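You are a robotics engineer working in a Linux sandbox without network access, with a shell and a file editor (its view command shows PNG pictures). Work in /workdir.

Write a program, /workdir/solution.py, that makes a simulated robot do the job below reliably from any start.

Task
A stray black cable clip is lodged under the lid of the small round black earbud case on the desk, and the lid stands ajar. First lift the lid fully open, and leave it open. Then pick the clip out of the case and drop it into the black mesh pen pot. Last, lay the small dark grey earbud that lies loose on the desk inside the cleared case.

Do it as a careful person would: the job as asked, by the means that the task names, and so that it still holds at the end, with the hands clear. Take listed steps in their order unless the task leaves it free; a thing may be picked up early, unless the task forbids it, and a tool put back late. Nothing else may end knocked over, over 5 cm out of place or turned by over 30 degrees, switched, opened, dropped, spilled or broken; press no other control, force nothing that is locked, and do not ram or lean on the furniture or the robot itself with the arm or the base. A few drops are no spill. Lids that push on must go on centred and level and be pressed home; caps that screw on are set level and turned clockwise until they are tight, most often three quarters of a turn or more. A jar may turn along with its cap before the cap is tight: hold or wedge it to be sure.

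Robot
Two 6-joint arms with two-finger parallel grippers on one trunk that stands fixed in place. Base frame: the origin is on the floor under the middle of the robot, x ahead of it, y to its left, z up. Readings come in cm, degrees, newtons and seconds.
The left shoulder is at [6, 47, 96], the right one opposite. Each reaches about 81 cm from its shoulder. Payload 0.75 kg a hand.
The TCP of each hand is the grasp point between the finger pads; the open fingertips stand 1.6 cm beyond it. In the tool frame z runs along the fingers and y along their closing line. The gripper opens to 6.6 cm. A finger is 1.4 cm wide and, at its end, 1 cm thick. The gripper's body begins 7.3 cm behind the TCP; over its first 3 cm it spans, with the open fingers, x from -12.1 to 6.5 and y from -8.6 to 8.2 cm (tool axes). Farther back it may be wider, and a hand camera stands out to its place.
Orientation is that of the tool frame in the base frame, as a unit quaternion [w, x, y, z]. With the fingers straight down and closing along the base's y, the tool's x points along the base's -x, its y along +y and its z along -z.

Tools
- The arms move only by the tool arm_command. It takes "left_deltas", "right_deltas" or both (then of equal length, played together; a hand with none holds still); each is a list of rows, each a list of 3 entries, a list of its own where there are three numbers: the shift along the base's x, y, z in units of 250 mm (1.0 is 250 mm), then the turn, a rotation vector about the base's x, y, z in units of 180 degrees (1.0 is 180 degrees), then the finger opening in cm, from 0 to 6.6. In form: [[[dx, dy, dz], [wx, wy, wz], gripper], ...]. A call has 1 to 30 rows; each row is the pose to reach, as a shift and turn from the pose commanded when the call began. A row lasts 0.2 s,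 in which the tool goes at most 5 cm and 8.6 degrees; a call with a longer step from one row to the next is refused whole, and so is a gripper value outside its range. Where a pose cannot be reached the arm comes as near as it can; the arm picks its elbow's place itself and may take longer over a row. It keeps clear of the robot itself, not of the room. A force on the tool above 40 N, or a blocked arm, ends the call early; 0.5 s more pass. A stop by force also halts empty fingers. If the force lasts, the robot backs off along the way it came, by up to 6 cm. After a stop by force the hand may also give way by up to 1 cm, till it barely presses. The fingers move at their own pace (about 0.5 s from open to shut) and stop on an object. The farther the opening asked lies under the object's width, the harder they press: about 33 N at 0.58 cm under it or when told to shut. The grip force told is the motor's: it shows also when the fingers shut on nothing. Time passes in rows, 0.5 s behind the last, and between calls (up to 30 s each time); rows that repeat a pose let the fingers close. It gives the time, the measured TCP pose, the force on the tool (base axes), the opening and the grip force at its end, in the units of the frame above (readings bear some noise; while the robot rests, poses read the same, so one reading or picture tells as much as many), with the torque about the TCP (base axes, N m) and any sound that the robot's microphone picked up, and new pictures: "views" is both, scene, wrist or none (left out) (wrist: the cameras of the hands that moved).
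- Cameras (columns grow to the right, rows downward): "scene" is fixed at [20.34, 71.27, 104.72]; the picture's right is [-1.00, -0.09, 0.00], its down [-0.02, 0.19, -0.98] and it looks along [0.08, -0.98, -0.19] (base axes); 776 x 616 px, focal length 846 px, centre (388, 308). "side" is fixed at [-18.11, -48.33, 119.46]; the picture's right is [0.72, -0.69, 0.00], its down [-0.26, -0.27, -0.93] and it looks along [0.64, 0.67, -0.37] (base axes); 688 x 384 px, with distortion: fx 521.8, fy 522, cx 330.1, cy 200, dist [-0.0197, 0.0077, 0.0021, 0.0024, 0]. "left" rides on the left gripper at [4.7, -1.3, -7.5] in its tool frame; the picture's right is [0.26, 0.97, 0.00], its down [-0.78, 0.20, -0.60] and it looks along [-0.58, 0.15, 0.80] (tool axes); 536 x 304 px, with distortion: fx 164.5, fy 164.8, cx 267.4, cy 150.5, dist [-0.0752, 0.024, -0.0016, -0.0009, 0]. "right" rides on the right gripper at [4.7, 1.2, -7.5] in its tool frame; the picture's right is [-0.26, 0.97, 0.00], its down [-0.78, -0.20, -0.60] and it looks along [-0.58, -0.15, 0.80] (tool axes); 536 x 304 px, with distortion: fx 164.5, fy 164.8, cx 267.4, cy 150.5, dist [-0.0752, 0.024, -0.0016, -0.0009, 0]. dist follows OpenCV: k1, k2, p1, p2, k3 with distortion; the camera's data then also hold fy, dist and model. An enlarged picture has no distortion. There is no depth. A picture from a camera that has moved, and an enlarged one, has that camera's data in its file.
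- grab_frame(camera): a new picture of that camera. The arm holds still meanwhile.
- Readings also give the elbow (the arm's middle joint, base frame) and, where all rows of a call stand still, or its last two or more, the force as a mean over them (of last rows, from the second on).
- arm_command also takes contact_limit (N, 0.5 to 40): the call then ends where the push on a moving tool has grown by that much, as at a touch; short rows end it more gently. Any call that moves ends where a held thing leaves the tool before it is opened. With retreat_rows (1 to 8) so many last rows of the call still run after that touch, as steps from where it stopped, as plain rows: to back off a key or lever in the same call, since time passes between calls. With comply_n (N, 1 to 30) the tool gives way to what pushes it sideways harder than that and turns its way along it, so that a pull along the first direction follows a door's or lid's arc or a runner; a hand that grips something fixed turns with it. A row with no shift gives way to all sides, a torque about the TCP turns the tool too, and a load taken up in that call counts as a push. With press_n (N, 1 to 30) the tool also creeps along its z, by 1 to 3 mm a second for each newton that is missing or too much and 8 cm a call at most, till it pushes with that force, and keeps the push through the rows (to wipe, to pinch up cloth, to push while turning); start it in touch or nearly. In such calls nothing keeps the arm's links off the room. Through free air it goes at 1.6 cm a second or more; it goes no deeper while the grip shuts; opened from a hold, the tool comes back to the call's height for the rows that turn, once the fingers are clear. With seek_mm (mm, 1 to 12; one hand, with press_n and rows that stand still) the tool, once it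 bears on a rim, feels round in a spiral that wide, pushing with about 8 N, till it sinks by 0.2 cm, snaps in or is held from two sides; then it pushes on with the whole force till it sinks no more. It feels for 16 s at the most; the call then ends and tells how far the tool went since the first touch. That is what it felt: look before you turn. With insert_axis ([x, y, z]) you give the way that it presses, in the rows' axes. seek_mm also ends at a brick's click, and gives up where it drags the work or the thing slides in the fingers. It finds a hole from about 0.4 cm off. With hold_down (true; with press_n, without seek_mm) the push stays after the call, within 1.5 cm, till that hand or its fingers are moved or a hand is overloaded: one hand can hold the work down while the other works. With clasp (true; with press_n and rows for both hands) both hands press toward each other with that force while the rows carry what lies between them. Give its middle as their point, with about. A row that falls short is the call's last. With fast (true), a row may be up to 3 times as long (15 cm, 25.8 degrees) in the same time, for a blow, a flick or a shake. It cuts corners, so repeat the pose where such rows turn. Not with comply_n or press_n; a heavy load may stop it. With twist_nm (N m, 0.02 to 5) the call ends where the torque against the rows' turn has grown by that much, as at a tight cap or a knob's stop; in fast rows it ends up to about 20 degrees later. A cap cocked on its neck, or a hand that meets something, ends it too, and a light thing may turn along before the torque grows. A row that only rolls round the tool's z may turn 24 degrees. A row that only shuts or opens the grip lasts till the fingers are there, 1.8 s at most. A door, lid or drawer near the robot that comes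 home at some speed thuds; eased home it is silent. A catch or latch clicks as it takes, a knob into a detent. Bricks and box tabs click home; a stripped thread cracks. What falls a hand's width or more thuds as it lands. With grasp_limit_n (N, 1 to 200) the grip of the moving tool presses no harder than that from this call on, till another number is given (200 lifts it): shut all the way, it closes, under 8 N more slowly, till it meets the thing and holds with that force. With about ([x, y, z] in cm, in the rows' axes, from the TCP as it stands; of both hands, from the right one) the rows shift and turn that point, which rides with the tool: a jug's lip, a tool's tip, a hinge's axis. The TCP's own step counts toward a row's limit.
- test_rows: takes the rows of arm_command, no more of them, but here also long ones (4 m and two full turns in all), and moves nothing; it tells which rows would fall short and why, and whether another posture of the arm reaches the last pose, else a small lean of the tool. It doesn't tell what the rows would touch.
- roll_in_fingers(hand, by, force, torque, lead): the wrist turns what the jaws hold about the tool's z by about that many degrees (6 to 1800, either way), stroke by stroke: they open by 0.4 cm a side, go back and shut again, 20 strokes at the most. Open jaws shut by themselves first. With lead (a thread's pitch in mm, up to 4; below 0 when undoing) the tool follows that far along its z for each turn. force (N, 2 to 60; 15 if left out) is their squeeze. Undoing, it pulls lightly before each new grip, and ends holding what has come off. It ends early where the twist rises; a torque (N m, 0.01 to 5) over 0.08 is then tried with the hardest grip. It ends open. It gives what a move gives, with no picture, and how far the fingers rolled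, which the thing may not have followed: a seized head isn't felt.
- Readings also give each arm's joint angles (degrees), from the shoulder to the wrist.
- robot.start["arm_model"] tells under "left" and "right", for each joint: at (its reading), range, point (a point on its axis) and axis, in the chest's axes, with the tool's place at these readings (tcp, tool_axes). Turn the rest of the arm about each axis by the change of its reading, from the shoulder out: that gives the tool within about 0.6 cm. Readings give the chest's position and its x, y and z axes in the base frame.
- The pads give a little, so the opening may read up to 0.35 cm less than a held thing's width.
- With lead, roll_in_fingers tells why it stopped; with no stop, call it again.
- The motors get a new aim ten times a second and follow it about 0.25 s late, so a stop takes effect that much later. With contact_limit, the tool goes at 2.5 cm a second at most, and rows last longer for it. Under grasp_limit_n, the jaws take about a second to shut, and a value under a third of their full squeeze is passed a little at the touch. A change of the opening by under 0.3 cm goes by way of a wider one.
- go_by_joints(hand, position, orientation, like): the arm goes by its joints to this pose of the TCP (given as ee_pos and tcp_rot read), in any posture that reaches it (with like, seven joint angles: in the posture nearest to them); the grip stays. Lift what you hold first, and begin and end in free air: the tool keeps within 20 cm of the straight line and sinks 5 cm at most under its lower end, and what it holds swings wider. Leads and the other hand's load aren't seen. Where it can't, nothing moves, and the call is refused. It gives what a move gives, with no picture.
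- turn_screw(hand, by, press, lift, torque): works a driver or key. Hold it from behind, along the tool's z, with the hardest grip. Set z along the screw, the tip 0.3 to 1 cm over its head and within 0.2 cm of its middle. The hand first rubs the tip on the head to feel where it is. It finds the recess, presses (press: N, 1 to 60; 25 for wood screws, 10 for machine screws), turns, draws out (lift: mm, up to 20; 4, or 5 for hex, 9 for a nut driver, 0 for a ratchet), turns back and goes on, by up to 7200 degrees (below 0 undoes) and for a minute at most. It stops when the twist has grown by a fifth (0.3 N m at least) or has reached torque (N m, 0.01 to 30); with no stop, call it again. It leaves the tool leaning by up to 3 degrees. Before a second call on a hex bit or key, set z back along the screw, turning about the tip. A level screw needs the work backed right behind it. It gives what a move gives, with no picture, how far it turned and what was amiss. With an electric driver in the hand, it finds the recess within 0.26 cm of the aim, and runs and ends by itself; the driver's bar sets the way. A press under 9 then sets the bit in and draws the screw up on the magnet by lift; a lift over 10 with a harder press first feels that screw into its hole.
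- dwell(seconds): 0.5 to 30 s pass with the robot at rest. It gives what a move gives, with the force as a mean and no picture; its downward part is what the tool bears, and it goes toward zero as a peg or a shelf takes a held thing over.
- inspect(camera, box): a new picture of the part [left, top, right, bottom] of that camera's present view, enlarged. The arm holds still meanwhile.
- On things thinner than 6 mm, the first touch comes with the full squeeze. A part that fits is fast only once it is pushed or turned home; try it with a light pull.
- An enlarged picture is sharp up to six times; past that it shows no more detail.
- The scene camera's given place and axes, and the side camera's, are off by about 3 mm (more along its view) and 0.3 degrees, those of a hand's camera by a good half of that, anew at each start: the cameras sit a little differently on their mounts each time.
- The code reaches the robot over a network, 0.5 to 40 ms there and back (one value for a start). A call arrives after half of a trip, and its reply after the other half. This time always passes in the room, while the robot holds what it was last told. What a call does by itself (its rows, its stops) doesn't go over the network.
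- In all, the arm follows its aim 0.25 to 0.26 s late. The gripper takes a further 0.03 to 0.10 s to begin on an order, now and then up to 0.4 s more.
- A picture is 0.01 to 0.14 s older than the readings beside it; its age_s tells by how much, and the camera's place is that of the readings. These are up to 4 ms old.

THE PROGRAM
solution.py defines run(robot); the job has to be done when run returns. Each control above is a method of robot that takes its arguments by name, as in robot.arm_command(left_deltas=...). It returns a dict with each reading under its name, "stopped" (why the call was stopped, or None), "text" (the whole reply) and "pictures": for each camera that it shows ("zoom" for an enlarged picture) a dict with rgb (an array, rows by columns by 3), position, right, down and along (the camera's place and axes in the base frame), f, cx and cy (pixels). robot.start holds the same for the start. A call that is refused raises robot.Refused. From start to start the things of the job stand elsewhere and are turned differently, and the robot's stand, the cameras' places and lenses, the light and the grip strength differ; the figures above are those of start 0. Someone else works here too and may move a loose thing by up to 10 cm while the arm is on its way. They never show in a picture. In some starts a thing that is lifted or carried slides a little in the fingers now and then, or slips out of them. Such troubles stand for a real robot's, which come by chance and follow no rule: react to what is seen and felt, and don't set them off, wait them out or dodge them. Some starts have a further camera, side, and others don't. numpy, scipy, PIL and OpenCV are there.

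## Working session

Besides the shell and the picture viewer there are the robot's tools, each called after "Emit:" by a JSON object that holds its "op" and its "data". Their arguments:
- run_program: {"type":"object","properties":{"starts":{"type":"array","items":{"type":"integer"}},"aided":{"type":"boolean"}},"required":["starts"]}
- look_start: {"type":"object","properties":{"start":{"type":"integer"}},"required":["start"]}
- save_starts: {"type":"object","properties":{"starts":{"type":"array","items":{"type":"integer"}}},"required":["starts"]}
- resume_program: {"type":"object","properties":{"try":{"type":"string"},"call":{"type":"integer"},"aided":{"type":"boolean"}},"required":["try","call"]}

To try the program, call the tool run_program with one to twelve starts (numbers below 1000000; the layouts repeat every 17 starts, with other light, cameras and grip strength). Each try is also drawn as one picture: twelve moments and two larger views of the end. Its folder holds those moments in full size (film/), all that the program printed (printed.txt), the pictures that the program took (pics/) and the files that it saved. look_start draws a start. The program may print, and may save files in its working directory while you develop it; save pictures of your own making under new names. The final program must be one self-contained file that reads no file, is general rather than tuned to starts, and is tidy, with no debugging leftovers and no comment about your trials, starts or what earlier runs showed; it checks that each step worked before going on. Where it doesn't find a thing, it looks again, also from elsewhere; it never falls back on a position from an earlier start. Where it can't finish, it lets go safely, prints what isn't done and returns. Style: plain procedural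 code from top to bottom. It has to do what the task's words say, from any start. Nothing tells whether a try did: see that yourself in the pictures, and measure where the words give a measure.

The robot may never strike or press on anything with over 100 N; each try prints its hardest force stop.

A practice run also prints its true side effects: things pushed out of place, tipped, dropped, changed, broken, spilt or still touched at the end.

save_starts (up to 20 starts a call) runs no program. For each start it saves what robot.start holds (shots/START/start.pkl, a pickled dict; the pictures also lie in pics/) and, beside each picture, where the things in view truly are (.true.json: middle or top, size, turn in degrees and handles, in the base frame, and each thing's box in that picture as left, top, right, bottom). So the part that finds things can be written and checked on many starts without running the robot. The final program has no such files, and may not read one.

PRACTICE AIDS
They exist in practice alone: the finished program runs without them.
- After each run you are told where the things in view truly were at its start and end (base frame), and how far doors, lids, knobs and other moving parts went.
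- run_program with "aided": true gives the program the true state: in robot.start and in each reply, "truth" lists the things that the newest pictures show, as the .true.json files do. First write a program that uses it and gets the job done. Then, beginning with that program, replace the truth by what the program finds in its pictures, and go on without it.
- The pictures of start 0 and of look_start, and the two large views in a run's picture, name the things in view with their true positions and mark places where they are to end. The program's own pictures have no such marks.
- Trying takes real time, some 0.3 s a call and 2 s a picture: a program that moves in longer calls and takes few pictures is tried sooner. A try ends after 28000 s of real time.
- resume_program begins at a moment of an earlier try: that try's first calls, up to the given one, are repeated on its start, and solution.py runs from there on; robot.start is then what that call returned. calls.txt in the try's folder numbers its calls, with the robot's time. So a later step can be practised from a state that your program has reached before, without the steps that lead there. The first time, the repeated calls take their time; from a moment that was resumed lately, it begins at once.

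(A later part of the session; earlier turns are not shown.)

Emit:
{"op": "run_program", "data": {"starts": [2,4,6,8,9,11,12,13,15,16], "aided": true}}

```text
start 2: the program ran to its end; ended at 248 s after 140 calls; force stops 0; side effects: none; picture: runs/014_start2/film.png
truly, at the start (base frame, cm): earbud case lid middle [40.7, 4.5, 78.8], turned to 24.8 degrees (shut 0.0, open 100.0); cable clip middle [40.0, 4.5, 76.4], turned -90.0 degrees; pen pot middle [41.0, -12.1, 80.2], turned -163.0 degrees; left earbud middle [50.8, 5.4, 75.6], turned 160.0 degrees; earbud case well top [40.0, 4.5, 76.1], turned -100.0 degrees; bench side speaker power button middle [57.2, -27.1, 96.8], slid to -0.0 (shut 0.0, open 0.2); earbud case middle [40.0, 4.5, 75.9], turned -90.0 degrees; bench side speaker level knob middle [51.1, -41.2, 97.0], turned to 135.0 degrees (shut 0.0, open 270.0); jack adapter middle [68.9, 17.7, 91.9], turned -40.0 degrees; clear pen middle [57.7, 29.8, 76.3], turned -68.0 degrees; usb adapter middle [68.7, 10.4, 91.8], turned -98.0 degrees; clear pen button middle [60.6, 22.6, 76.8], slid to -0.0 (shut 0.0, open 0.4); sticky note pad middle [59.6, 21.8, 75.7], turned -87.0 degrees; monitor screen middle [72.8, 13.6, 108.2], turned to -0.0 degrees (shut 0.0, open 16.0); grey laptop lid middle [40.7, -40.0, 77.0], turned to -0.0 degrees (shut 0.0, open 105.0); grey laptop middle [40.8, -40.1, 75.9], turned -147.0 degrees
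truly, at the end (base frame, cm): earbud case lid middle [45.7, 4.2, 79.8], turned to 100.0 degrees (shut 0.0, open 100.0); cable clip middle [40.4, -11.8, 76.0], turned -32.0 degrees; pen pot middle [41.0, -12.1, 80.2], turned -163.0 degrees; left earbud middle [40.8, 4.3, 76.4], turned -120.0 degrees; earbud case well top [40.9, 4.4, 76.1], turned -102.0 degrees; earbud case middle [40.9, 4.4, 75.9], turned -92.0 degrees; bench side speaker level knob middle [51.1, -41.2, 97.0], turned to 135.0 degrees (shut 0.0, open 270.0); usb adapter middle [68.7, 10.4, 91.8], turned -98.0 degrees; volume knob middle [64.6, 7.7, 77.8], turned to 0.0 degrees (shut 0.0, open 270.0); mic gain knob middle [64.5, 0.7, 78.0], turned to 0.0 degrees (shut 0.0, open 270.0); phantom power button middle [65.0, 2.7, 77.6], slid to -0.0 (shut 0.0, open 0.2); line gain knob middle [64.4, -3.8, 78.0], turned to 0.0 degrees (shut 0.0, open 270.0); sticky note pad middle [59.6, 21.8, 75.7], turned -87.0 degrees; jack adapter middle [68.9, 17.7, 91.9], turned -40.0 degrees; monitor dimmer button middle [70.7, -4.1, 94.7], slid to -0.0 (shut 0.0, open 0.2); monitor brighter button middle [70.8, -6.3, 94.7], slid to -0.0 (shut 0.0, open 0.2)
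truly, parts that move: earbud case lid turns from 0 (shut) to 100 (open) degrees: 24.8 at the start, 24.8 to 100 on the way, 100 at the end; bench side speaker power button slides from 0 (shut) to 2 (open) mm: -0 at the start, -0 to -0 on the way, -0 at the end; bench side speaker level knob turns from 0 (shut) to 270 (open) degrees: 135 at the start, 135 to 135 on the way, 135 at the end; clear pen button slides from 0 (shut) to 4 (open) mm: -0 at the start, -0 to -0 on the way, -0 at the end; monitor screen turns from 0 (shut) to 16 (open) degrees: -0 at the start, -0 to -0 on the way, -0 at the end; grey laptop lid turns from 0 (shut) to 105 (open) degrees: -0 at the start, -0 to -0 on the way, -0 at the end; volume knob turns from 0 (shut) to 270 (open) degrees: 0 at the start, 0 to 0 on the way, 0 at the end; mic gain knob turns from 0 (shut) to 270 (open) degrees: 0 at the start, 0 to 0 on the way, 0 at the end

start 4: the program ran to its end; ended at 264 s after 134 calls; force stops 0; side effects: none; picture: runs/014_start4/film.png
truly, at the start (base frame, cm): earbud case lid middle [45.6, 15.0, 78.8], turned to 24.8 degrees (shut 0.0, open 100.0); cable clip middle [44.9, 15.0, 76.4], turned -90.0 degrees; pen pot middle [40.1, 3.7, 80.2], turned -179.0 degrees; left earbud middle [52.5, 14.0, 75.6], turned -103.0 degrees; earbud case well top [44.9, 15.0, 76.1], turned -100.0 degrees; bench side speaker power button middle [57.2, -22.1, 96.8], slid to -0.0 (shut 0.0, open 0.2); jack adapter middle [68.9, 22.7, 91.9], turned -40.0 degrees; clear pen middle [57.7, 34.8, 76.3], turned -68.0 degrees; laptop second ctrl key middle [47.8, 51.9, 76.6], slid to -0.0 (shut 0.0, open 0.1); earbud case middle [44.9, 15.0, 75.9], turned -90.0 degrees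; monitor screen middle [72.8, 18.6, 108.2], turned to -0.0 degrees (shut 0.0, open 16.0); red video plug middle [54.6, 47.2, 76.0], turned 42.0 degrees; laptop fn key middle [45.6, 54.4, 76.6], slid to -0.0 (shut 0.0, open 0.1); laptop second shift key middle [48.7, 53.7, 76.6], slid to -0.0 (shut 0.0, open 0.1); bench side speaker level knob middle [51.1, -36.2, 97.0], turned to 135.0 degrees (shut 0.0, open 270.0); laptop enter key middle [50.4, 54.6, 76.6], slid to -0.0 (shut 0.0, open 0.1)
truly, at the end (base frame, cm): earbud case lid middle [50.5, 15.1, 79.8], turned to 100.0 degrees (shut 0.0, open 100.0); cable clip middle [40.7, 3.7, 76.0], turned 136.0 degrees; pen pot middle [40.1, 3.7, 80.2], turned -179.0 degrees; left earbud middle [45.7, 15.3, 76.4], turned -61.0 degrees; earbud case well top [45.6, 15.2, 76.1], turned -101.0 degrees; earbud case middle [45.6, 15.2, 75.9], turned -91.0 degrees; usb adapter middle [68.7, 15.4, 91.8], turned -98.0 degrees; jack adapter middle [68.9, 22.7, 91.9], turned -40.0 degrees; sticky note pad middle [59.6, 26.8, 75.7], turned -87.0 degrees; volume knob middle [64.6, 12.7, 77.8], turned to 0.0 degrees (shut 0.0, open 270.0); mic gain knob middle [64.5, 5.7, 78.0], turned to 0.0 degrees (shut 0.0, open 270.0); clear pen middle [57.7, 34.8, 76.3], turned -68.0 degrees; bench side speaker level knob middle [51.1, -36.2, 97.0], turned to 135.0 degrees (shut 0.0, open 270.0); line gain knob middle [64.4, 1.2, 78.0], turned to 0.0 degrees (shut 0.0, open 270.0); monitor dimmer button middle [70.7, 0.9, 94.7], slid to -0.0 (shut 0.0, open 0.2); monitor screen middle [72.8, 18.6, 108.2], turned to -0.0 degrees (shut 0.0, open 16.0)
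truly, parts that move: earbud case lid turns from 0 (shut) to 100 (open) degrees: 24.8 at the start, 24.8 to 100 on the way, 100 at the end; bench side speaker power button slides from 0 (shut) to 2 (open) mm: -0 at the start, -0 to -0 on the way, -0 at the end; laptop second ctrl key slides from 0 (shut) to 1 (open) mm: -0 at the start, -0 to -0 on the way, -0 at the end; monitor screen turns from 0 (shut) to 16 (open) degrees: -0 at the start, -0 to -0 on the way, -0 at the end; laptop fn key slides from 0 (shut) to 1 (open) mm: -0 at the start, -0 to -0 on the way, -0 at the end; laptop second shift key slides from 0 (shut) to 1 (open) mm: -0 at the start, -0 to -0 on the way, -0 at the end; bench side speaker level knob turns from 0 (shut) to 270 (open) degrees: 135 at the start, 135 to 135 on the way, 135 at the end; laptop enter key slides from 0 (shut) to 1 (open) mm: -0 at the start, -0 to -0 on the way, -0 at the end

start 6: the program ran to its end; ended at 253 s after 132 calls; force stops 0; side effects: none; picture: runs/014_start6/film.png
truly, at the start (base frame, cm): earbud case lid middle [45.7, 16.6, 78.8], turned to 24.8 degrees (shut 0.0, open 100.0); cable clip middle [45.0, 16.6, 76.4], turned -90.0 degrees; pen pot middle [37.6, -10.2, 80.2], turned 144.0 degrees; left earbud middle [56.6, 13.5, 75.6], turned 101.0 degrees; earbud case well top [45.0, 16.6, 76.1], turned -100.0 degrees; earbud case middle [45.0, 16.6, 75.9], turned -90.0 degrees; bench side speaker power button middle [62.2, -27.1, 96.8], slid to -0.0 (shut 0.0, open 0.2); laptop second ctrl key middle [52.8, 46.9, 76.6], slid to -0.0 (shut 0.0, open 0.1); laptop fn key middle [50.6, 49.4, 76.6], slid to -0.0 (shut 0.0, open 0.1)
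truly, at the end (base frame, cm): earbud case lid middle [50.5, 16.7, 79.8], turned to 100.0 degrees (shut 0.0, open 100.0); cable clip middle [38.1, -10.6, 76.0], turned -45.0 degrees; pen pot middle [37.6, -10.2, 80.2], turned 144.0 degrees; left earbud middle [45.5, 16.6, 76.4], turned 90.0 degrees; earbud case well top [45.7, 16.5, 76.1], turned -98.0 degrees; earbud case middle [45.7, 16.5, 75.9], turned -88.0 degrees; sticky note pad middle [64.6, 21.8, 75.7], turned -87.0 degrees; clear pen button middle [65.6, 22.6, 76.8], slid to -0.0 (shut 0.0, open 0.4); clear pen middle [62.7, 29.8, 76.3], turned -68.0 degrees; jack adapter middle [73.8, 17.7, 91.9], turned -40.0 degrees; usb adapter middle [73.7, 10.4, 91.8], turned -98.0 degrees; volume knob middle [69.6, 7.8, 77.8], turned to 0.0 degrees (shut 0.0, open 270.0); phantom power button middle [70.0, 2.7, 77.6], slid to -0.0 (shut 0.0, open 0.2); bench side speaker level knob middle [56.1, -41.2, 97.0], turned to 135.0 degrees (shut 0.0, open 270.0); red video plug middle [59.6, 42.2, 76.0], turned 42.0 degrees; mic gain knob middle [69.5, 0.8, 78.0], turned to 0.0 degrees (shut 0.0, open 270.0)
truly, parts that move: earbud case lid turns from 0 (shut) to 100 (open) degrees: 24.8 at the start, 24.8 to 100 on the way, 100 at the end; bench side speaker power button slides from 0 (shut) to 2 (open) mm: -0 at the start, -0 to -0 on the way, -0 at the end; laptop second ctrl key slides from 0 (shut) to 1 (open) mm: -0 at the start, -0 to -0 on the way, -0 at the end; laptop fn key slides from 0 (shut) to 1 (open) mm: -0 at the start, -0 to -0 on the way, -0 at the end; bench side speaker level knob turns from 0 (shut) to 270 (open) degrees: 135 at the start, 135 to 135 on the way, 135 at the end; grey laptop lid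 turns from 0 (shut) to 105 (open) degrees: -0 at the start, -0 to -0 on the way, -0 at the end; laptop second shift key slides from 0 (shut) to 1 (open) mm: -0 at the start, -0 to -0 on the way, -0 at the end; laptop second alt key slides from 0 (shut) to 1 (open) mm: -0 at the start, -0 to -0 on the way, -0 at the end

start 8: the program ran to its end; ended at 212 s after 126 calls; force stops 0; side effects: none; picture: runs/014_start8/film.png
truly, at the start (base frame, cm): earbud case lid middle [45.7, 22.1, 78.8], turned to 24.8 degrees (shut 0.0, open 100.0); cable clip middle [45.0, 22.1, 76.4], turned -90.0 degrees; pen pot middle [38.8, -0.4, 80.2], turned 37.0 degrees; left earbud middle [50.4, 2.9, 75.6], turned -64.0 degrees; earbud case well top [45.0, 22.1, 76.1], turned -100.0 degrees; earbud case middle [45.0, 22.1, 75.9], turned -90.0 degrees; bench side speaker power button middle [62.2, -27.1, 96.8], slid to -0.0 (shut 0.0, open 0.2); laptop second ctrl key middle [52.8, 46.9, 76.6], slid to -0.0 (shut 0.0, open 0.1); laptop fn key middle [50.6, 49.4, 76.6], slid to -0.0 (shut 0.0, open 0.1); jack adapter middle [73.9, 17.7, 91.9], turned -40.0 degrees; clear pen middle [62.7, 29.8, 76.3], turned -68.0 degrees; laptop second alt key middle [48.7, 51.5, 76.6], slid to -0.0 (shut 0.0, open 0.1)
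truly, at the end (base frame, cm): earbud case lid middle [51.2, 21.9, 79.8], turned to 99.9 degrees (shut 0.0, open 100.0); cable clip middle [39.0, -0.5, 76.0], turned 142.0 degrees; pen pot middle [38.8, -0.4, 80.2], turned 37.0 degrees; left earbud middle [46.2, 22.0, 76.4], turned -92.0 degrees; earbud case well top [46.4, 21.9, 76.1], turned -101.0 degrees; earbud case middle [46.4, 21.9, 75.9], turned -91.0 degrees; clear pen middle [62.7, 29.8, 76.3], turned -68.0 degrees; sticky note pad middle [64.6, 21.8, 75.7], turned -87.0 degrees; jack adapter middle [73.9, 17.7, 91.9], turned -40.0 degrees; red video plug middle [59.6, 42.2, 76.0], turned 42.0 degrees; laptop second ctrl key middle [52.8, 46.9, 76.6], slid to -0.0 (shut 0.0, open 0.1); usb adapter middle [73.7, 10.4, 91.8], turned -98.0 degrees; laptop fn key middle [50.6, 49.4, 76.6], slid to -0.0 (shut 0.0, open 0.1); laptop second shift key middle [53.7, 48.7, 76.6], slid to -0.0 (shut 0.0, open 0.1); volume knob middle [69.6, 7.7, 77.8], turned to 0.0 degrees (shut 0.0, open 270.0); bench side speaker level knob middle [56.1, -41.2, 97.0], turned to 135.0 degrees (shut 0.0, open 270.0)
truly, parts that move: earbud case lid turns from 0 (shut) to 100 (open) degrees: 24.8 at the start, 24.8 to 100 on the way, 99.9 at the end; bench side speaker power button slides from 0 (shut) to 2 (open) mm: -0 at the start, -0 to -0 on the way, -0 at the end; laptop second ctrl key slides from 0 (shut) to 1 (open) mm: -0 at the start, -0 to -0 on the way, -0 at the end; laptop fn key slides from 0 (shut) to 1 (open) mm: -0 at the start, -0 to -0 on the way, -0 at the end; laptop second alt key slides from 0 (shut) to 1 (open) mm: -0 at the start, -0 to -0 on the way, -0 at the end; bench side speaker level knob turns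 from 0 (shut) to 270 (open) degrees: 135 at the start, 135 to 135 on the way, 135 at the end; grey laptop lid turns from 0 (shut) to 105 (open) degrees: -0 at the start, -0 to -0 on the way, -0 at the end; clear pen button slides from 0 (shut) to 4 (open) mm: -0 at the start, -0 to -0 on the way, -0 at the end

start 9: the program ran to its end; ended at 178 s after 99 calls; force stops 0; side effects: none; picture: runs/014_start9/film.png
truly, at the start (base frame, cm): earbud case lid middle [40.7, 22.9, 78.8], turned to 24.8 degrees (shut 0.0, open 100.0); cable clip middle [40.0, 22.9, 76.4], turned -90.0 degrees; pen pot middle [39.7, -7.2, 80.2], turned 77.0 degrees; left earbud middle [50.2, 6.2, 75.6], turned 162.0 degrees; earbud case well top [40.0, 22.9, 76.1], turned -100.0 degrees; bench side speaker power button middle [57.2, -22.1, 96.8], slid to -0.0 (shut 0.0, open 0.2); bench side speaker level knob middle [51.1, -36.2, 97.0], turned to 135.0 degrees (shut 0.0, open 270.0); earbud case middle [40.0, 22.9, 75.9], turned -90.0 degrees; tube cap middle [67.2, -17.9, 91.6], turned -76.0 degrees; monitor power button middle [70.8, -3.7, 94.7], slid to -0.0 (shut 0.0, open 0.2); monitor brighter button middle [70.8, -1.3, 94.7], slid to -0.0 (shut 0.0, open 0.2); grey laptop lid middle [40.7, -35.0, 77.0], turned to -0.0 degrees (shut 0.0, open 105.0); monitor screen middle [72.8, 18.6, 108.2], turned to -0.0 degrees (shut 0.0, open 16.0); grey laptop middle [40.8, -35.1, 75.9], turned -147.0 degrees; jack adapter middle [68.9, 22.7, 91.9], turned -40.0 degrees
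truly, at the end (base frame, cm): earbud case lid middle [44.8, 22.7, 79.8], turned to 100.0 degrees (shut 0.0, open 100.0); cable clip middle [40.4, -7.7, 76.0], turned 151.0 degrees; pen pot middle [39.7, -7.2, 80.2], turned 77.0 degrees; left earbud middle [40.0, 22.8, 76.4], turned -180.0 degrees; earbud case well top [40.0, 22.9, 76.1], turned -103.0 degrees; earbud case middle [40.0, 22.9, 75.9], turned -93.0 degrees; sticky note pad middle [59.6, 26.8, 75.7], turned -87.0 degrees; clear pen button middle [60.6, 27.6, 76.8], slid to -0.0 (shut 0.0, open 0.4); clear pen middle [57.7, 34.8, 76.3], turned -68.0 degrees; bench side speaker level knob middle [51.1, -36.2, 97.0], turned to 135.0 degrees (shut 0.0, open 270.0); jack adapter middle [68.9, 22.7, 91.9], turned -40.0 degrees; usb adapter middle [68.7, 15.4, 91.8], turned -98.0 degrees; volume knob middle [64.6, 12.7, 77.8], turned to 0.0 degrees (shut 0.0, open 270.0); red video plug middle [54.6, 47.2, 76.0], turned 42.0 degrees; laptop second ctrl key middle [47.8, 51.9, 76.6], slid to -0.0 (shut 0.0, open 0.1); mic gain knob middle [64.5, 5.7, 78.0], turned to 0.0 degrees (shut 0.0, open 270.0)
truly, parts that move: earbud case lid turns from 0 (shut) to 100 (open) degrees: 24.8 at the start, 24.8 to 100 on the way, 100 at the end; bench side speaker power button slides from 0 (shut) to 2 (open) mm: -0 at the start, -0 to -0 on the way, -0 at the end; bench side speaker level knob turns from 0 (shut) to 270 (open) degrees: 135 at the start, 135 to 135 on the way, 135 at the end; monitor power button slides from 0 (shut) to 2 (open) mm: -0 at the start, -0 to -0 on the way, -0 at the end; monitor brighter button slides from 0 (shut) to 2 (open) mm: -0 at the start, -0 to -0 on the way, -0 at the end; grey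 laptop lid turns from 0 (shut) to 105 (open) degrees: -0 at the start, -0 to -0 on the way, -0 at the end; monitor screen turns from 0 (shut) to 16 (open) degrees: -0 at the start, -0 to -0 on the way, -0 at the end; laptop second ctrl key slides from 0 (shut) to 1 (open) mm: -0 at the start, -0 to -0 on the way, -0 at the end

start 11: the program ran to its end; ended at 203 s after 126 calls; force stops 0; side effects: none; picture: runs/014_start11/film.png
truly, at the start (base frame, cm): earbud case lid middle [45.7, 15.8, 78.8], turned to 24.8 degrees (shut 0.0, open 100.0); cable clip middle [45.0, 15.8, 76.4], turned -90.0 degrees; pen pot middle [50.6, -3.9, 80.2], turned 148.0 degrees; left earbud middle [35.0, 3.7, 75.6], turned 173.0 degrees; earbud case well top [45.0, 15.8, 76.1], turned -100.0 degrees; earbud case middle [45.0, 15.8, 75.9], turned -90.0 degrees; laptop second ctrl key middle [52.8, 41.9, 76.6], slid to -0.0 (shut 0.0, open 0.1); laptop fn key middle [50.6, 44.4, 76.6], slid to -0.0 (shut 0.0, open 0.1); laptop second alt key middle [48.7, 46.5, 76.6], slid to -0.0 (shut 0.0, open 0.1); laptop second shift key middle [53.7, 43.7, 76.6], slid to -0.0 (shut 0.0, open 0.1); laptop slash key middle [51.4, 46.3, 76.6], slid to -0.0 (shut 0.0, open 0.1); laptop space key middle [44.0, 51.8, 76.6], slid to -0.0 (shut 0.0, open 0.1); black laptop middle [45.2, 51.5, 75.9], turned -48.0 degrees; laptop enter key middle [55.4, 44.6, 76.6], slid to -0.0 (shut 0.0, open 0.1); laptop quote key middle [53.4, 46.9, 76.6], slid to -0.0 (shut 0.0, open 0.1); red video plug middle [59.6, 37.2, 76.0], turned 42.0 degrees
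truly, at the end (base frame, cm): earbud case lid middle [51.0, 15.8, 79.8], turned to 100.0 degrees (shut 0.0, open 100.0); cable clip middle [52.0, -4.4, 76.0], turned -161.0 degrees; pen pot middle [50.6, -3.9, 80.2], turned 148.0 degrees; left earbud middle [46.2, 15.6, 76.4], turned 91.0 degrees; earbud case well top [46.2, 15.8, 76.1], turned -100.0 degrees; earbud case middle [46.2, 15.8, 75.9], turned -90.0 degrees; clear pen middle [62.7, 24.8, 76.3], turned -68.0 degrees; sticky note pad middle [64.6, 16.8, 75.7], turned -87.0 degrees; jack adapter middle [73.8, 12.7, 91.9], turned -40.0 degrees; usb adapter middle [73.7, 5.4, 91.8], turned -98.0 degrees; red video plug middle [59.6, 37.2, 76.0], turned 42.0 degrees; laptop second ctrl key middle [52.8, 41.9, 76.6], slid to -0.0 (shut 0.0, open 0.1); volume knob middle [69.6, 2.8, 77.8], turned to 0.0 degrees (shut 0.0, open 270.0); laptop fn key middle [50.6, 44.4, 76.6], slid to -0.0 (shut 0.0, open 0.1); laptop second shift key middle [53.7, 43.7, 76.6], slid to -0.0 (shut 0.0, open 0.1); usb hub middle [72.0, 26.1, 75.9], turned -93.0 degrees
truly, parts that move: earbud case lid turns from 0 (shut) to 100 (open) degrees: 24.8 at the start, 24.8 to 100 on the way, 100 at the end; laptop second ctrl key slides from 0 (shut) to 1 (open) mm: -0 at the start, -0 to -0 on the way, -0 at the end; laptop fn key slides from 0 (shut) to 1 (open) mm: -0 at the start, -0 to -0 on the way, -0 at the end; laptop second alt key slides from 0 (shut) to 1 (open) mm: -0 at the start, -0 to -0 on the way, -0 at the end; laptop second shift key slides from 0 (shut) to 1 (open) mm: -0 at the start, -0 to -0 on the way, -0 at the end; laptop slash key slides from 0 (shut) to 1 (open) mm: -0 at the start, -0 to -0 on the way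, -0 at the end; laptop space key slides from 0 (shut) to 1 (open) mm: -0 at the start, -0 to -0 on the way, -0 at the end; laptop enter key slides from 0 (shut) to 1 (open) mm: -0 at the start, -0 to -0 on the way, -0 at the end

start 12: the program ran to its end; ended at 159 s after 95 calls; force stops 0; side effects: none; picture: runs/014_start12/film.png
truly, at the start (base frame, cm): earbud case lid middle [45.7, 18.0, 78.8], turned to 24.8 degrees (shut 0.0, open 100.0); cable clip middle [45.0, 18.0, 76.4], turned -90.0 degrees; pen pot middle [39.6, -0.2, 80.2], turned -37.0 degrees; left earbud middle [47.2, 9.9, 75.6], turned 128.0 degrees; earbud case well top [45.0, 18.0, 76.1], turned -100.0 degrees; earbud case middle [45.0, 18.0, 75.9], turned -90.0 degrees; laptop second ctrl key middle [52.8, 46.9, 76.6], slid to -0.0 (shut 0.0, open 0.1); laptop fn key middle [50.6, 49.4, 76.6], slid to -0.0 (shut 0.0, open 0.1); bench side speaker power button middle [62.2, -27.1, 96.8], slid to -0.0 (shut 0.0, open 0.2); laptop second alt key middle [48.7, 51.5, 76.6], slid to -0.0 (shut 0.0, open 0.1); laptop second shift key middle [53.7, 48.7, 76.6], slid to -0.0 (shut 0.0, open 0.1); laptop slash key middle [51.4, 51.3, 76.6], slid to -0.0 (shut 0.0, open 0.1); laptop full stop key middle [50.1, 52.7, 76.6], slid to -0.0 (shut 0.0, open 0.1); laptop comma key middle [48.9, 54.1, 76.6], slid to -0.0 (shut 0.0, open 0.1); laptop space key middle [44.0, 56.8, 76.6], slid to -0.0 (shut 0.0, open 0.1); laptop enter key middle [55.4, 49.6, 76.6], slid to -0.0 (shut 0.0, open 0.1)
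truly, at the end (base frame, cm): earbud case lid middle [50.5, 17.6, 79.8], turned to 100.0 degrees (shut 0.0, open 100.0); cable clip middle [39.4, 0.3, 76.0], turned -21.0 degrees; pen pot middle [39.6, -0.2, 80.2], turned -37.0 degrees; left earbud middle [45.9, 17.6, 76.4], turned 92.0 degrees; earbud case well top [45.7, 17.7, 76.1], turned -100.0 degrees; earbud case middle [45.7, 17.7, 75.9], turned -90.0 degrees; sticky note pad middle [64.6, 21.8, 75.7], turned -87.0 degrees; clear pen middle [62.7, 29.8, 76.3], turned -68.0 degrees; jack adapter middle [73.9, 17.7, 91.9], turned -40.0 degrees; usb adapter middle [73.7, 10.4, 91.8], turned -98.0 degrees; volume knob middle [69.6, 7.7, 77.8], turned to 0.0 degrees (shut 0.0, open 270.0); bench side speaker level knob middle [56.1, -41.2, 97.0], turned to 135.0 degrees (shut 0.0, open 270.0); red video plug middle [59.6, 42.2, 76.0], turned 42.0 degrees; phantom power button middle [70.0, 2.7, 77.6], slid to -0.0 (shut 0.0, open 0.2); mic gain knob middle [69.5, 0.7, 78.0], turned to 0.0 degrees (shut 0.0, open 270.0); laptop second ctrl key middle [52.8, 46.9, 76.6], slid to -0.0 (shut 0.0, open 0.1)
truly, parts that move: earbud case lid turns from 0 (shut) to 100 (open) degrees: 24.8 at the start, 24.8 to 100 on the way, 100 at the end; laptop second ctrl key slides from 0 (shut) to 1 (open) mm: -0 at the start, -0 to -0 on the way, -0 at the end; laptop fn key slides from 0 (shut) to 1 (open) mm: -0 at the start, -0 to -0 on the way, -0 at the end; bench side speaker power button slides from 0 (shut) to 2 (open) mm: -0 at the start, -0 to -0 on the way, -0 at the end; laptop second alt key slides from 0 (shut) to 1 (open) mm: -0 at the start, -0 to -0 on the way, -0 at the end; laptop second shift key slides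 from 0 (shut) to 1 (open) mm: -0 at the start, -0 to -0 on the way, -0 at the end; laptop slash key slides from 0 (shut) to 1 (open) mm: -0 at the start, -0 to -0 on the way, -0 at the end; laptop full stop key slides from 0 (shut) to 1 (open) mm: -0 at the start, -0 to -0 on the way, -0 at the end

start 13: the program ran to its end; ended at 182 s after 103 calls; force stops 0; side effects: none; picture: runs/014_start13/film.png
truly, at the start (base frame, cm): earbud case lid middle [40.7, 16.6, 78.8], turned to 24.8 degrees (shut 0.0, open 100.0); cable clip middle [40.0, 16.6, 76.4], turned -90.0 degrees; pen pot middle [45.9, -2.4, 80.2], turned 38.0 degrees; left earbud middle [33.6, 15.3, 75.6], turned 136.0 degrees; earbud case well top [40.0, 16.6, 76.1], turned -100.0 degrees; bench side speaker power button middle [57.2, -27.1, 96.8], slid to -0.0 (shut 0.0, open 0.2); earbud case middle [40.0, 16.6, 75.9], turned -90.0 degrees; monitor dimmer button middle [70.7, -4.0, 94.7], slid to -0.0 (shut 0.0, open 0.2); monitor brighter button middle [70.8, -6.2, 94.7], slid to -0.0 (shut 0.0, open 0.2); monitor power button middle [70.9, -8.6, 94.7], slid to -0.0 (shut 0.0, open 0.2); usb adapter middle [68.7, 10.4, 91.8], turned -98.0 degrees; line gain knob middle [64.4, -3.7, 78.0], turned to 0.0 degrees (shut 0.0, open 270.0); tube cap middle [67.2, -22.9, 91.6], turned -76.0 degrees; mic gain knob middle [64.5, 0.8, 78.0], turned to 0.0 degrees (shut 0.0, open 270.0); mouse middle [62.8, -15.3, 77.4], turned -66.0 degrees; mouse click button middle [64.8, -13.0, 78.0], slid to -0.0 (shut 0.0, open 0.1)
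truly, at the end (base frame, cm): earbud case lid middle [45.9, 16.5, 79.8], turned to 100.0 degrees (shut 0.0, open 100.0); cable clip middle [46.8, -2.8, 76.0], turned -29.0 degrees; pen pot middle [45.9, -2.4, 80.2], turned 38.0 degrees; left earbud middle [41.2, 16.2, 76.4], turned 60.0 degrees; earbud case well top [41.1, 16.5, 76.1], turned -99.0 degrees; earbud case middle [41.1, 16.5, 75.9], turned -89.0 degrees; sticky note pad middle [59.6, 21.8, 75.7], turned -87.0 degrees; clear pen middle [57.7, 29.8, 76.3], turned -68.0 degrees; bench side speaker level knob middle [51.1, -41.2, 97.0], turned to 135.0 degrees (shut 0.0, open 270.0); jack adapter middle [68.8, 17.7, 91.9], turned -40.0 degrees; usb adapter middle [68.7, 10.4, 91.8], turned -98.0 degrees; volume knob middle [64.6, 7.8, 77.8], turned to 0.0 degrees (shut 0.0, open 270.0); mic gain knob middle [64.5, 0.8, 78.0], turned to 0.0 degrees (shut 0.0, open 270.0); red video plug middle [54.6, 42.2, 76.0], turned 42.0 degrees; laptop second ctrl key middle [47.8, 46.9, 76.6], slid to -0.0 (shut 0.0, open 0.1); monitor screen middle [72.8, 13.6, 108.2], turned to -0.0 degrees (shut 0.0, open 16.0)
truly, parts that move: earbud case lid turns from 0 (shut) to 100 (open) degrees: 24.8 at the start, 24.8 to 100 on the way, 100 at the end; bench side speaker power button slides from 0 (shut) to 2 (open) mm: -0 at the start, -0 to -0 on the way, -0 at the end; monitor dimmer button slides from 0 (shut) to 2 (open) mm: -0 at the start, -0 to -0 on the way, -0 at the end; monitor brighter button slides from 0 (shut) to 2 (open) mm: -0 at the start, -0 to -0 on the way, -0 at the end; monitor power button slides from 0 (shut) to 2 (open) mm: -0 at the start, -0 to -0 on the way, -0 at the end; line gain knob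 turns from 0 (shut) to 270 (open) degrees: 0 at the start, 0 to 0 on the way, 0 at the end; mic gain knob turns from 0 (shut) to 270 (open) degrees: 0 at the start, 0 to 0 on the way, 0 at the end; mouse click button slides from 0 (shut) to 1 (open) mm: -0 at the start, -0 to -0 on the way, -0 at the end

start 15: the program ran to its end; ended at 189 s after 104 calls; force stops 0; side effects: none; picture: runs/014_start15/film.png
truly, at the start (base frame, cm): earbud case lid middle [40.7, 20.4, 78.8], turned to 24.8 degrees (shut 0.0, open 100.0); cable clip middle [40.0, 20.4, 76.4], turned -90.0 degrees; pen pot middle [41.4, -5.1, 80.2], turned -78.0 degrees; left earbud middle [50.2, 3.6, 75.6], turned 0.0 degrees; earbud case well top [40.0, 20.4, 76.1], turned -100.0 degrees; earbud case middle [40.0, 20.4, 75.9], turned -90.0 degrees; bench side speaker power button middle [57.2, -22.1, 96.8], slid to -0.0 (shut 0.0, open 0.2); jack adapter middle [68.8, 22.7, 91.9], turned -40.0 degrees; usb adapter middle [68.7, 15.4, 91.8], turned -98.0 degrees; monitor screen middle [72.8, 18.6, 108.2], turned to -0.0 degrees (shut 0.0, open 16.0); clear pen middle [57.7, 34.8, 76.3], turned -68.0 degrees; sticky note pad middle [59.6, 26.8, 75.7], turned -87.0 degrees; laptop second ctrl key middle [47.8, 51.9, 76.6], slid to -0.0 (shut 0.0, open 0.1); monitor dimmer button middle [70.7, 1.0, 94.7], slid to -0.0 (shut 0.0, open 0.2); monitor power button middle [70.9, -3.6, 94.7], slid to -0.0 (shut 0.0, open 0.2); red video plug middle [54.6, 47.2, 76.0], turned 42.0 degrees
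truly, at the end (base frame, cm): earbud case lid middle [44.6, 20.3, 79.8], turned to 100.0 degrees (shut 0.0, open 100.0); cable clip middle [42.9, -6.0, 76.0], turned 150.0 degrees; pen pot middle [41.4, -5.1, 80.2], turned -78.0 degrees; left earbud middle [39.6, 20.4, 76.4], turned 90.0 degrees; earbud case well top [39.8, 20.3, 76.1], turned -101.0 degrees; earbud case middle [39.8, 20.3, 75.9], turned -91.0 degrees; sticky note pad middle [59.6, 26.8, 75.7], turned -87.0 degrees; bench side speaker level knob middle [51.1, -36.2, 97.0], turned to 135.0 degrees (shut 0.0, open 270.0); clear pen middle [57.7, 34.8, 76.3], turned -68.0 degrees; jack adapter middle [68.8, 22.7, 91.9], turned -40.0 degrees; usb adapter middle [68.7, 15.4, 91.8], turned -98.0 degrees; volume knob middle [64.6, 12.8, 77.8], turned to 0.0 degrees (shut 0.0, open 270.0); phantom power button middle [65.0, 7.7, 77.6], slid to -0.0 (shut 0.0, open 0.2); mic gain knob middle [64.5, 5.8, 78.0], turned to 0.0 degrees (shut 0.0, open 270.0); red video plug middle [54.6, 47.2, 76.0], turned 42.0 degrees; line gain knob middle [64.4, 1.3, 78.0], turned to 0.0 degrees (shut 0.0, open 270.0)
truly, parts that move: earbud case lid turns from 0 (shut) to 100 (open) degrees: 24.8 at the start, 24.8 to 100 on the way, 100 at the end; bench side speaker power button slides from 0 (shut) to 2 (open) mm: -0 at the start, -0 to -0 on the way, -0 at the end; monitor screen turns from 0 (shut) to 16 (open) degrees: -0 at the start, -0 to -0 on the way, -0 at the end; laptop second ctrl key slides from 0 (shut) to 1 (open) mm: -0 at the start, -0 to -0 on the way, -0 at the end; monitor dimmer button slides from 0 (shut) to 2 (open) mm: -0 at the start, -0 to -0 on the way, -0 at the end; monitor power button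 slides from 0 (shut) to 2 (open) mm: -0 at the start, -0 to -0 on the way, -0 at the end; bench side speaker level knob turns from 0 (shut) to 270 (open) degrees: 135 at the start, 135 to 135 on the way, 135 at the end; grey laptop lid turns from 0 (shut) to 105 (open) degrees: -0 at the start, -0 to -0 on the way, -0 at the end

start 16: the program ran to its end; ended at 174 s after 96 calls; force stops 0; side effects: none; picture: runs/014_start16/film.png
truly, at the start (base frame, cm): earbud case lid middle [40.7, 33.0, 78.8], turned to 24.8 degrees (shut 0.0, open 100.0); cable clip middle [40.0, 33.0, 76.4], turned -90.0 degrees; pen pot middle [32.2, 1.8, 80.2], turned -119.0 degrees; left earbud middle [40.6, 18.5, 75.6], turned 77.0 degrees; earbud case well top [40.0, 33.0, 76.1], turned -100.0 degrees; earbud case middle [40.0, 33.0, 75.9], turned -90.0 degrees; laptop second ctrl key middle [47.8, 51.9, 76.6], slid to -0.0 (shut 0.0, open 0.1); laptop fn key middle [45.6, 54.4, 76.6], slid to -0.0 (shut 0.0, open 0.1); laptop second alt key middle [43.7, 56.5, 76.6], slid to -0.0 (shut 0.0, open 0.1); laptop second shift key middle [48.7, 53.7, 76.6], slid to -0.0 (shut 0.0, open 0.1); laptop slash key middle [46.4, 56.3, 76.6], slid to -0.0 (shut 0.0, open 0.1); laptop full stop key middle [45.1, 57.7, 76.6], slid to -0.0 (shut 0.0, open 0.1); laptop comma key middle [43.9, 59.1, 76.6], slid to -0.0 (shut 0.0, open 0.1); laptop space key middle [39.0, 61.8, 76.6], slid to -0.0 (shut 0.0, open 0.1); laptop letter m key middle [42.6, 60.5, 76.6], slid to -0.0 (shut 0.0, open 0.1); laptop enter key middle [50.4, 54.6, 76.6], slid to -0.0 (shut 0.0, open 0.1)
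truly, at the end (base frame, cm): earbud case lid middle [45.4, 32.4, 79.8], turned to 100.0 degrees (shut 0.0, open 100.0); cable clip middle [32.2, 1.8, 76.0], turned 150.0 degrees; pen pot middle [32.2, 1.8, 80.2], turned -119.0 degrees; left earbud middle [40.7, 32.6, 76.4], turned 89.0 degrees; earbud case well top [40.6, 32.5, 76.1], turned -101.0 degrees; earbud case middle [40.6, 32.5, 75.9], turned -91.0 degrees; clear pen middle [57.7, 34.8, 76.3], turned -68.0 degrees; laptop second ctrl key middle [47.8, 51.9, 76.6], slid to -0.0 (shut 0.0, open 0.1); red video plug middle [54.6, 47.2, 76.0], turned 42.0 degrees; laptop fn key middle [45.6, 54.4, 76.6], slid to -0.0 (shut 0.0, open 0.1); laptop second shift key middle [48.7, 53.7, 76.6], slid to -0.0 (shut 0.0, open 0.1); sticky note pad middle [59.6, 26.8, 75.7], turned -87.0 degrees; laptop second alt key middle [43.7, 56.5, 76.6], slid to -0.0 (shut 0.0, open 0.1); bench side speaker level knob middle [51.1, -36.2, 97.0], turned to 135.0 degrees (shut 0.0, open 270.0); laptop slash key middle [46.4, 56.3, 76.6], slid to -0.0 (shut 0.0, open 0.1); laptop enter key middle [50.4, 54.6, 76.6], slid to -0.0 (shut 0.0, open 0.1)
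truly, parts that move: earbud case lid turns from 0 (shut) to 100 (open) degrees: 24.8 at the start, 24.8 to 100 on the way, 100 at the end; laptop second ctrl key slides from 0 (shut) to 1 (open) mm: -0 at the start, -0 to -0 on the way, -0 at the end; laptop fn key slides from 0 (shut) to 1 (open) mm: -0 at the start, -0 to -0 on the way, -0 at the end; laptop second alt key slides from 0 (shut) to 1 (open) mm: -0 at the start, -0 to -0 on the way, -0 at the end; laptop second shift key slides from 0 (shut) to 1 (open) mm: -0 at the start, -0 to -0 on the way, -0 at the end; laptop slash key slides from 0 (shut) to 1 (open) mm: -0 at the start, -0 to -0 on the way, -0 at the end; laptop full stop key slides from 0 (shut) to 1 (open) mm: -0 at the start, -0 to -0 on the way, -0 at the end; laptop comma key slides from 0 (shut) to 1 (open) mm: -0 at the start, -0 to -0 on the way, -0 at the end
```

```bash
cd /workdir; python3 summ.py 014 | grep -v "spot case clip True\|== locate\|== seen_in\|== barred\|== make_way\|== find pot case" | cut -c1-150 | sed 's/, (.*//' | awk '{printf "%s%s", ($0 ~ /choose/ ? " " : "\n"), ($0 ~ /choose/ ? substr($0,21) : $0)}'
```

```text
##### runs/014_start11 ('cost 0.8 gap 6.34' ('cost 0.8 gap 6.34'
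[ 30   39.8] == push_lid ('cost 0.0 gap 1.83'
[ 46   69.4] == pick clip ('cost 2.2 gap 0.65'
[ 59   91.9] grip 0 -> 1.02 17.3
[ 60   94.2] == drop_in_pot
[ 63  106.8] measure pot no score -0.25 q 0.14 misfit 3/3 at [60.62 -9.02]
[ 67  106.8] == find pot
[ 81  118.7] == drop_in_pot ('cost 4.5 gap 0.73'
[ 88  131.8]    TRUTH moved cable clip [50.3, -3.7, 84.7] -> [52.0, -4.4, 76.0] yaw 151.0 -161.0 tilt 0
[ 96  150.8] spot pot clip True 0.58 [51.02 -5.06 75.7 ] -71 err [-0.98 -0.66] yaw -161.0
[ 96  150.8] == pick earbud ('cost 0.8 gap 4.09'
[107  171.0] grip 0 -> 1.55 12.6
[108  173.4] == lay ('cost 0.5 gap 0.89'
[111  181.0] == lay ('cost 0.4 gap 0.94'
[118  190.9]    TRUTH moved left earbud [46.2, 15.6, 77.4] -> [46.2, 15.6, 76.7] yaw 91.0 91.0 tilt 1
[125  200.0] spot case earbud True 0.61 [46.86 14.64 76.1 ] 85 err [ 0.66 -0.96] yaw 91.0
[126  202.5] real time 323 cpu 28
##### runs/014_start12 ('cost 1.8 gap 1.81' ('cost 1.8 gap 1.18'
[ 25   35.3] == push_lid ('cost 0.0 gap 1.84'
[ 41   65.3] == pick clip ('cost 1.9 gap 0.71'
[ 54   85.7] grip 0 -> 1.01 17.3
[ 55   88.1] == drop_in_pot ('cost 1.8 gap 0.76'
[ 62  102.2]    TRUTH moved cable clip [39.2, 0.3, 83.0] -> [39.4, 0.3, 76.0] yaw -28.0 -21.0 tilt 0
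[ 69  115.3] spot pot clip True 0.58 [38.42 -0.56 75.7 ] 66 err [-0.98 -0.86] yaw -21.0
[ 69  115.3] == pick earbud ('cost 2.1 gap 0.97'
[ 79  133.5] grip 0 -> 1.54 15.7
[ 80  135.9] move True to [46.25  8.11 78.88] miss [-0.16  0.27 -0.75] rot 0.9 F [1.1, -0.8, -8.8] open 1.54 stretch 56.1
[ 80  135.9] == lay ('cost 0.5 gap 0.91'
[ 94  156.2] spot case earbud True 0.62 [44.59 16.05 76.1 ] 90 err [-1.31 -1.55] yaw 92.0
[ 95  158.8] real time 278 cpu 20
##### runs/014_start13 ('cost 0.6 gap 1.45' ('cost 1.0 gap 1.16'
[ 29   38.1] == push_lid ('cost 0.6 gap 1.66'
[ 45   68.1] == pick clip ('cost 1.9 gap 0.70'
[ 58   90.3] grip 0 -> 1.05 15.2
[ 59   92.7] == drop_in_pot ('cost 2.8 gap 1.10'
[ 67  112.2]    TRUTH moved cable clip [45.6, -2.2, 84.8] -> [46.8, -2.8, 76.0] yaw 151.0 -29.0 tilt 180
[ 74  129.5] spot pot clip True 0.39 [46.1 -3.4 75.7] 61 err [-0.7 -0.6] yaw -29.0
[ 74  129.5] == pick earbud ('cost 0.9 gap 1.01'
[ 85  150.2] grip 0 -> 1.53 15.3
[ 86  152.6] == lay ('cost 0.1 gap 1.05'
[ 88  157.3] == lay ('cost 0.9 gap 1.08'
[102  179.8] spot case earbud True 0.58 [41.39 15.75 76.1 ] 63 err [ 0.19 -0.45] yaw 60.0
[103  182.4] real time 323 cpu 24
##### runs/014_start15 ('cost 2.7 gap 2.40' ('cost 2.7 gap 3.94'
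[ 32   40.5] == push_lid ('cost 0.6 gap 1.84'
[ 48   72.7] == pick clip ('cost 2.1 gap 0.66'
[ 60   92.4]    TRUTH moved earbud case [40.6, 20.3, 75.9] -> [39.9, 20.3, 75.9] yaw -90.0 -91.0 tilt 0
[ 60   92.4] grip 0 -> 1.03 13.6
[ 61   94.7] == drop_in_pot ('cost 2.8 gap 1.11'
[ 68  109.6]    TRUTH moved cable clip [41.2, -4.9, 84.8] -> [42.9, -6.0, 76.0] yaw -30.0 150.0 tilt 180
[ 75  125.0] spot pot clip True 0.37 [42.93 -5.88 75.7 ] 63 err [0.03 0.12] yaw 150.0
[ 75  125.0] == pick earbud ('cost 2.7 gap 3.26'
[ 87  154.1] grip 0 -> 1.52 13.3
[ 88  156.5] == lay ('cost 0.2 gap 1.00'
[103  186.7] spot case earbud True 0.58 [39.87 19.92 76.1 ] -87 err [ 0.27 -0.48] yaw 90.0
[104  189.4] real time 339 cpu 24
##### runs/014_start16 ('cost 0.4 gap 4.06' ('cost 0.4 gap 5.61'
[ 26   43.4] == push_lid ('cost 0.8 gap 1.53'
[ 42   74.5] == pick clip ('cost 1.5 gap 0.79'
[ 55   97.7] grip 0 -> 1.02 15.4
[ 56  100.0] == drop_in_pot ('cost 0.4 gap 1.00'
[ 64  119.1]    TRUTH moved cable clip [32.4, 1.7, 83.6] -> [32.2, 1.8, 76.0] yaw 150.0 150.0 tilt 0
[ 70  129.9] spot pot clip True 0.65 [32.21  1.13 75.7 ] 60 err [ 0.01 -0.67] yaw 150.0
[ 70  129.9] == pick earbud ('cost 0.4 gap 3.73'
[ 80  148.0] grip 0 -> 1.54 12.8
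[ 81  150.4] == lay ('cost 0.2 gap 0.99'
[ 95  171.3] spot case earbud True 0.60 [40.22 32.4  76.1 ] -87 err [-0.48 -0.2 ] yaw 89.0
[ 96  174.1] real time 278 cpu 20
##### runs/014_start2 ('cost 5.6 gap 0.77' ('cost 2.2 gap 1.37'
[ 32   35.4] == push_lid ('cost 0.6 gap 1.70'
[ 48   64.0] == pick clip ('cost 2.2 gap 0.66'
[ 61   84.6] grip 0 -> 1.0 16.7
[ 62   87.0] == drop_in_pot ('cost 5.0 gap 0.73'
[ 66   98.3] measure pot no score 0.33 q 0.40 misfit 8/8 at [ 40.6  -12.35]
[ 72  101.0] == drop_in_pot ('cost 5.1 gap 1.51'
[ 79  113.3]    TRUTH moved cable clip [40.2, -11.8, 86.0] -> [40.4, -11.8, 76.0] yaw -30.0 -32.0 tilt 0
[ 86  130.0] spot pot clip True 0.58 [ 39.97 -11.94  75.7 ] 58 err [-0.43 -0.14] yaw -32.0
[ 86  130.0] == pick earbud ('cost 4.2 gap 1.12'
[ 91  143.9]    TRUTH moved left earbud [50.8, 5.4, 75.6] -> [53.1, 13.3, 75.6] yaw 160.0 160.0 tilt 0
[ 92  143.9] measure earbud no score -0.16 q 0.00 misfit -1/-1 at [50.96  5.06]
[100  157.1] spot case earbud False 0.04 [53.13 13.15 75.3 ] 159 err [ 0.03 -0.15] yaw 160.0
[100  157.1] == find earbud
[107  162.8] == pick earbud ('cost 2.3 gap 1.98'
[118  183.6] grip 0 -> 1.53 12.9
[119  185.9] move True to [52.05 13.34 79.23] miss [-0.24  0.21 -0.56] rot 0.8 F [10.6, -7.9, -8.3] open 1.53 stretch 53.8
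[119  185.9] == lay ('cost 1.1 gap 1.00'
[139  244.8] spot case earbud True 0.59 [39.8   4.29 76.1 ] 61 err [-1.   -0.01] yaw -120.0
[140  247.5] real time 410 cpu 33
##### runs/014_start4 None ('cost 1.5 gap 2.14'
[ 29   36.8] == bare_spot
[ 31   46.3] -- bare_spot -> [48.15 22.87 75.29]
[ 31   46.3] == pick earbud ('cost 1.5 gap 2.14'
[ 43   73.6] grip 0 -> 1.55 16.0
[ 44   75.9] move True to [52.48 13.82 79.04] miss [-0.23  0.47 -0.77] rot 1.0 F [12.9, -8.3, -6.4] open 1.55 stretch 54.2
[ 44   75.9] == lay ('cost 0.3 gap 1.31'
[ 49   93.7]    TRUTH moved left earbud [47.9, 22.8, 77.1] -> [47.6, 23.1, 76.2] yaw 44.0 44.0 tilt 1
[ 56  105.3] == find earbud ('cost 0.6 gap 1.53' ('cost 0.6 gap 1.25'
[ 58  105.3] == push_lid ('cost 1.0 gap 1.05'
[ 76  143.5] == pick clip ('cost 1.9 gap 0.70'
[ 89  165.9] grip 0 -> 1.04 15.7
[ 90  168.2] == drop_in_pot ('cost 1.4 gap 0.77'
[ 98  187.5]    TRUTH moved cable clip [40.3, 3.6, 83.5] -> [40.7, 3.7, 76.0] yaw 149.0 136.0 tilt 0
[105  200.1] spot pot clip True 0.63 [40.69  3.79 75.7 ] 47 err [-0.01  0.09] yaw 136.0
[105  200.1] == pick earbud ('cost 0.7 gap 1.09'
[116  221.6] grip 0 -> 1.53 16.2
[117  224.0] == lay ('cost 2.1 gap 0.89'
[133  260.8] spot case earbud True 0.58 [44.86 14.95 76.1 ] 6 err [-0.84 -0.35] yaw -61.0
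[134  263.6] real time 410 cpu 28
##### runs/014_start6 ('cost 7.5 gap 0.47' ('cost 2.6 gap 1.68'
[ 25   37.0] == bare_spot
[ 27   44.6] -- bare_spot -> [48.15  8.71 75.31]
[ 27   44.6] == pick earbud ('cost 2.6 gap 1.68'
[ 38   69.4] grip 0 -> 1.5 14.9
[ 39   71.7] == lay ('cost 0.9 gap 1.89'
[ 43   80.3]    TRUTH moved left earbud [46.8, 8.5, 77.4] -> [47.3, 8.6, 76.7] yaw 104.0 104.0 tilt 1
[ 44   81.7]    TRUTH moved left earbud [47.3, 8.6, 76.7] -> [47.3, 8.6, 75.9] yaw 104.0 104.0 tilt 1
[ 47   86.3] move True to [47.14  8.3  78.93] miss [-0.01  0.1  -0.57] rot 0.5 F [7.6, -8.4, -7.1] open 2.42 stretch 52.4
[ 51  100.7] == find earbud ('cost 0.9 gap 1.87' ('cost 0.9 gap 1.58'
[ 59  107.2] == push_lid ('cost 0.0 gap 1.82'
[ 76  142.4] == pick clip ('cost 2.0 gap 0.68'
[ 89  164.5] grip 0 -> 1.02 13.5
[ 90  166.8] == drop_in_pot ('cost 3.4 gap 1.10'
[ 98  186.6]    TRUTH moved cable clip [37.5, -10.0, 84.8] -> [38.1, -10.6, 76.0] yaw 136.0 -45.0 tilt 180
[105  203.5] spot pot clip True 0.47 [ 38.65 -10.84  75.7 ] 43 err [ 0.55 -0.24] yaw -45.0
[105  203.5] == pick earbud ('cost 0.9 gap 1.22'
[116  228.3] grip 0 -> 1.51 13.2
[117  230.7] == lay ('cost 0.1 gap 1.09'
[131  250.8] spot case earbud True 0.59 [45.12 16.61 76.1 ] 85 err [-0.38  0.01] yaw 90.0
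[132  253.4] real time 396 cpu 29
##### runs/014_start8 ('cost 5.3 gap 1.30' ('cost 5.3 gap 1.30'
[ 28   39.3] == push_lid ('cost 0.0 gap 1.82'
[ 45   70.8] == pick clip ('cost 2.1 gap 1.01'
[ 58   94.0]    TRUTH moved earbud case [45.6, 22.0, 75.9] -> [46.4, 21.9, 75.9] yaw -90.0 -91.0 tilt 0
[ 58   94.0] grip 0 -> 1.04 13.6
[ 59   96.3] move True to [44.41 21.82 79.75] miss [-0.52  0.23 -0.58] rot 1.2 F [2.6, -1.4, -8.7] open 1.04 stretch 43.9
[ 59   96.3] == drop_in_pot ('cost 1.8 gap 0.76'
[ 67  114.9]    TRUTH moved cable clip [39.0, -0.6, 83.5] -> [39.0, -0.5, 76.0] yaw 150.0 142.0 tilt 0
[ 74  127.6] spot pot clip True 0.66 [38.83 -0.57 75.7 ] 51 err [-0.17 -0.07] yaw 142.0
[ 74  127.6] == pick earbud ('cost 5.3 gap 1.33'
[ 80  146.8]    TRUTH moved left earbud [50.4, 2.9, 75.6] -> [50.2, 12.5, 75.6] yaw -64.0 -48.0 tilt 0
[ 81  146.8] measure earbud no score -0.25 q 0.00 misfit -1/-1 at [50.43  2.71]
[ 92  159.7] spot case earbud False 0.03 [50.33  2.8  75.3 ] 117 err [ 0.13 -9.7 ] yaw -48.0
[ 92  159.7] == find earbud
[100  166.2] == pick earbud ('cost 1.0 gap 1.48'
[110  184.8] grip 0 -> 1.53 15.1
[111  187.2] move True to [48.68 12.58 78.96] miss [-0.05 -0.12 -0.62] rot 0.2 F [0.2, 0.4, -9.2] open 1.53 stretch 54.9
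[111  187.2] == lay ('cost 0.1 gap 1.05'
[125  209.3] spot case earbud True 0.60 [44.82 21.89 76.1 ] -87 err [-1.38 -0.11] yaw -92.0
[126  211.9] real time 333 cpu 29
##### runs/014_start9 ('cost 1.8 gap 3.49' ('cost 1.8 gap 3.49'
[ 27   36.7] == push_lid ('cost 0.6 gap 1.54'
[ 43   66.3] == pick clip ('cost 1.8 gap 0.72'
[ 56   87.8] grip 0 -> 1.0 17.7
[ 57   90.2] == drop_in_pot ('cost 2.9 gap 1.11'
[ 65  106.6]    TRUTH moved cable clip [39.1, -7.0, 84.8] -> [40.4, -7.7, 76.0] yaw -29.0 151.0 tilt 180
[ 72  122.8] spot pot clip True 0.37 [39.87 -7.96 75.7 ] 67 err [-0.53 -0.26] yaw 151.0
[ 72  122.8] == pick earbud ('cost 1.9 gap 3.52'
[ 83  148.7] grip 0 -> 1.93 12.3
[ 84  151.0] == lay ('cost 0.5 gap 0.90'
[ 98  175.4] spot case earbud True 0.60 [39.85 22.45 76.1 ] 17 err [-0.15 -0.35] yaw -180.0
[ 99  178.1] real time 281 cpu 21
```

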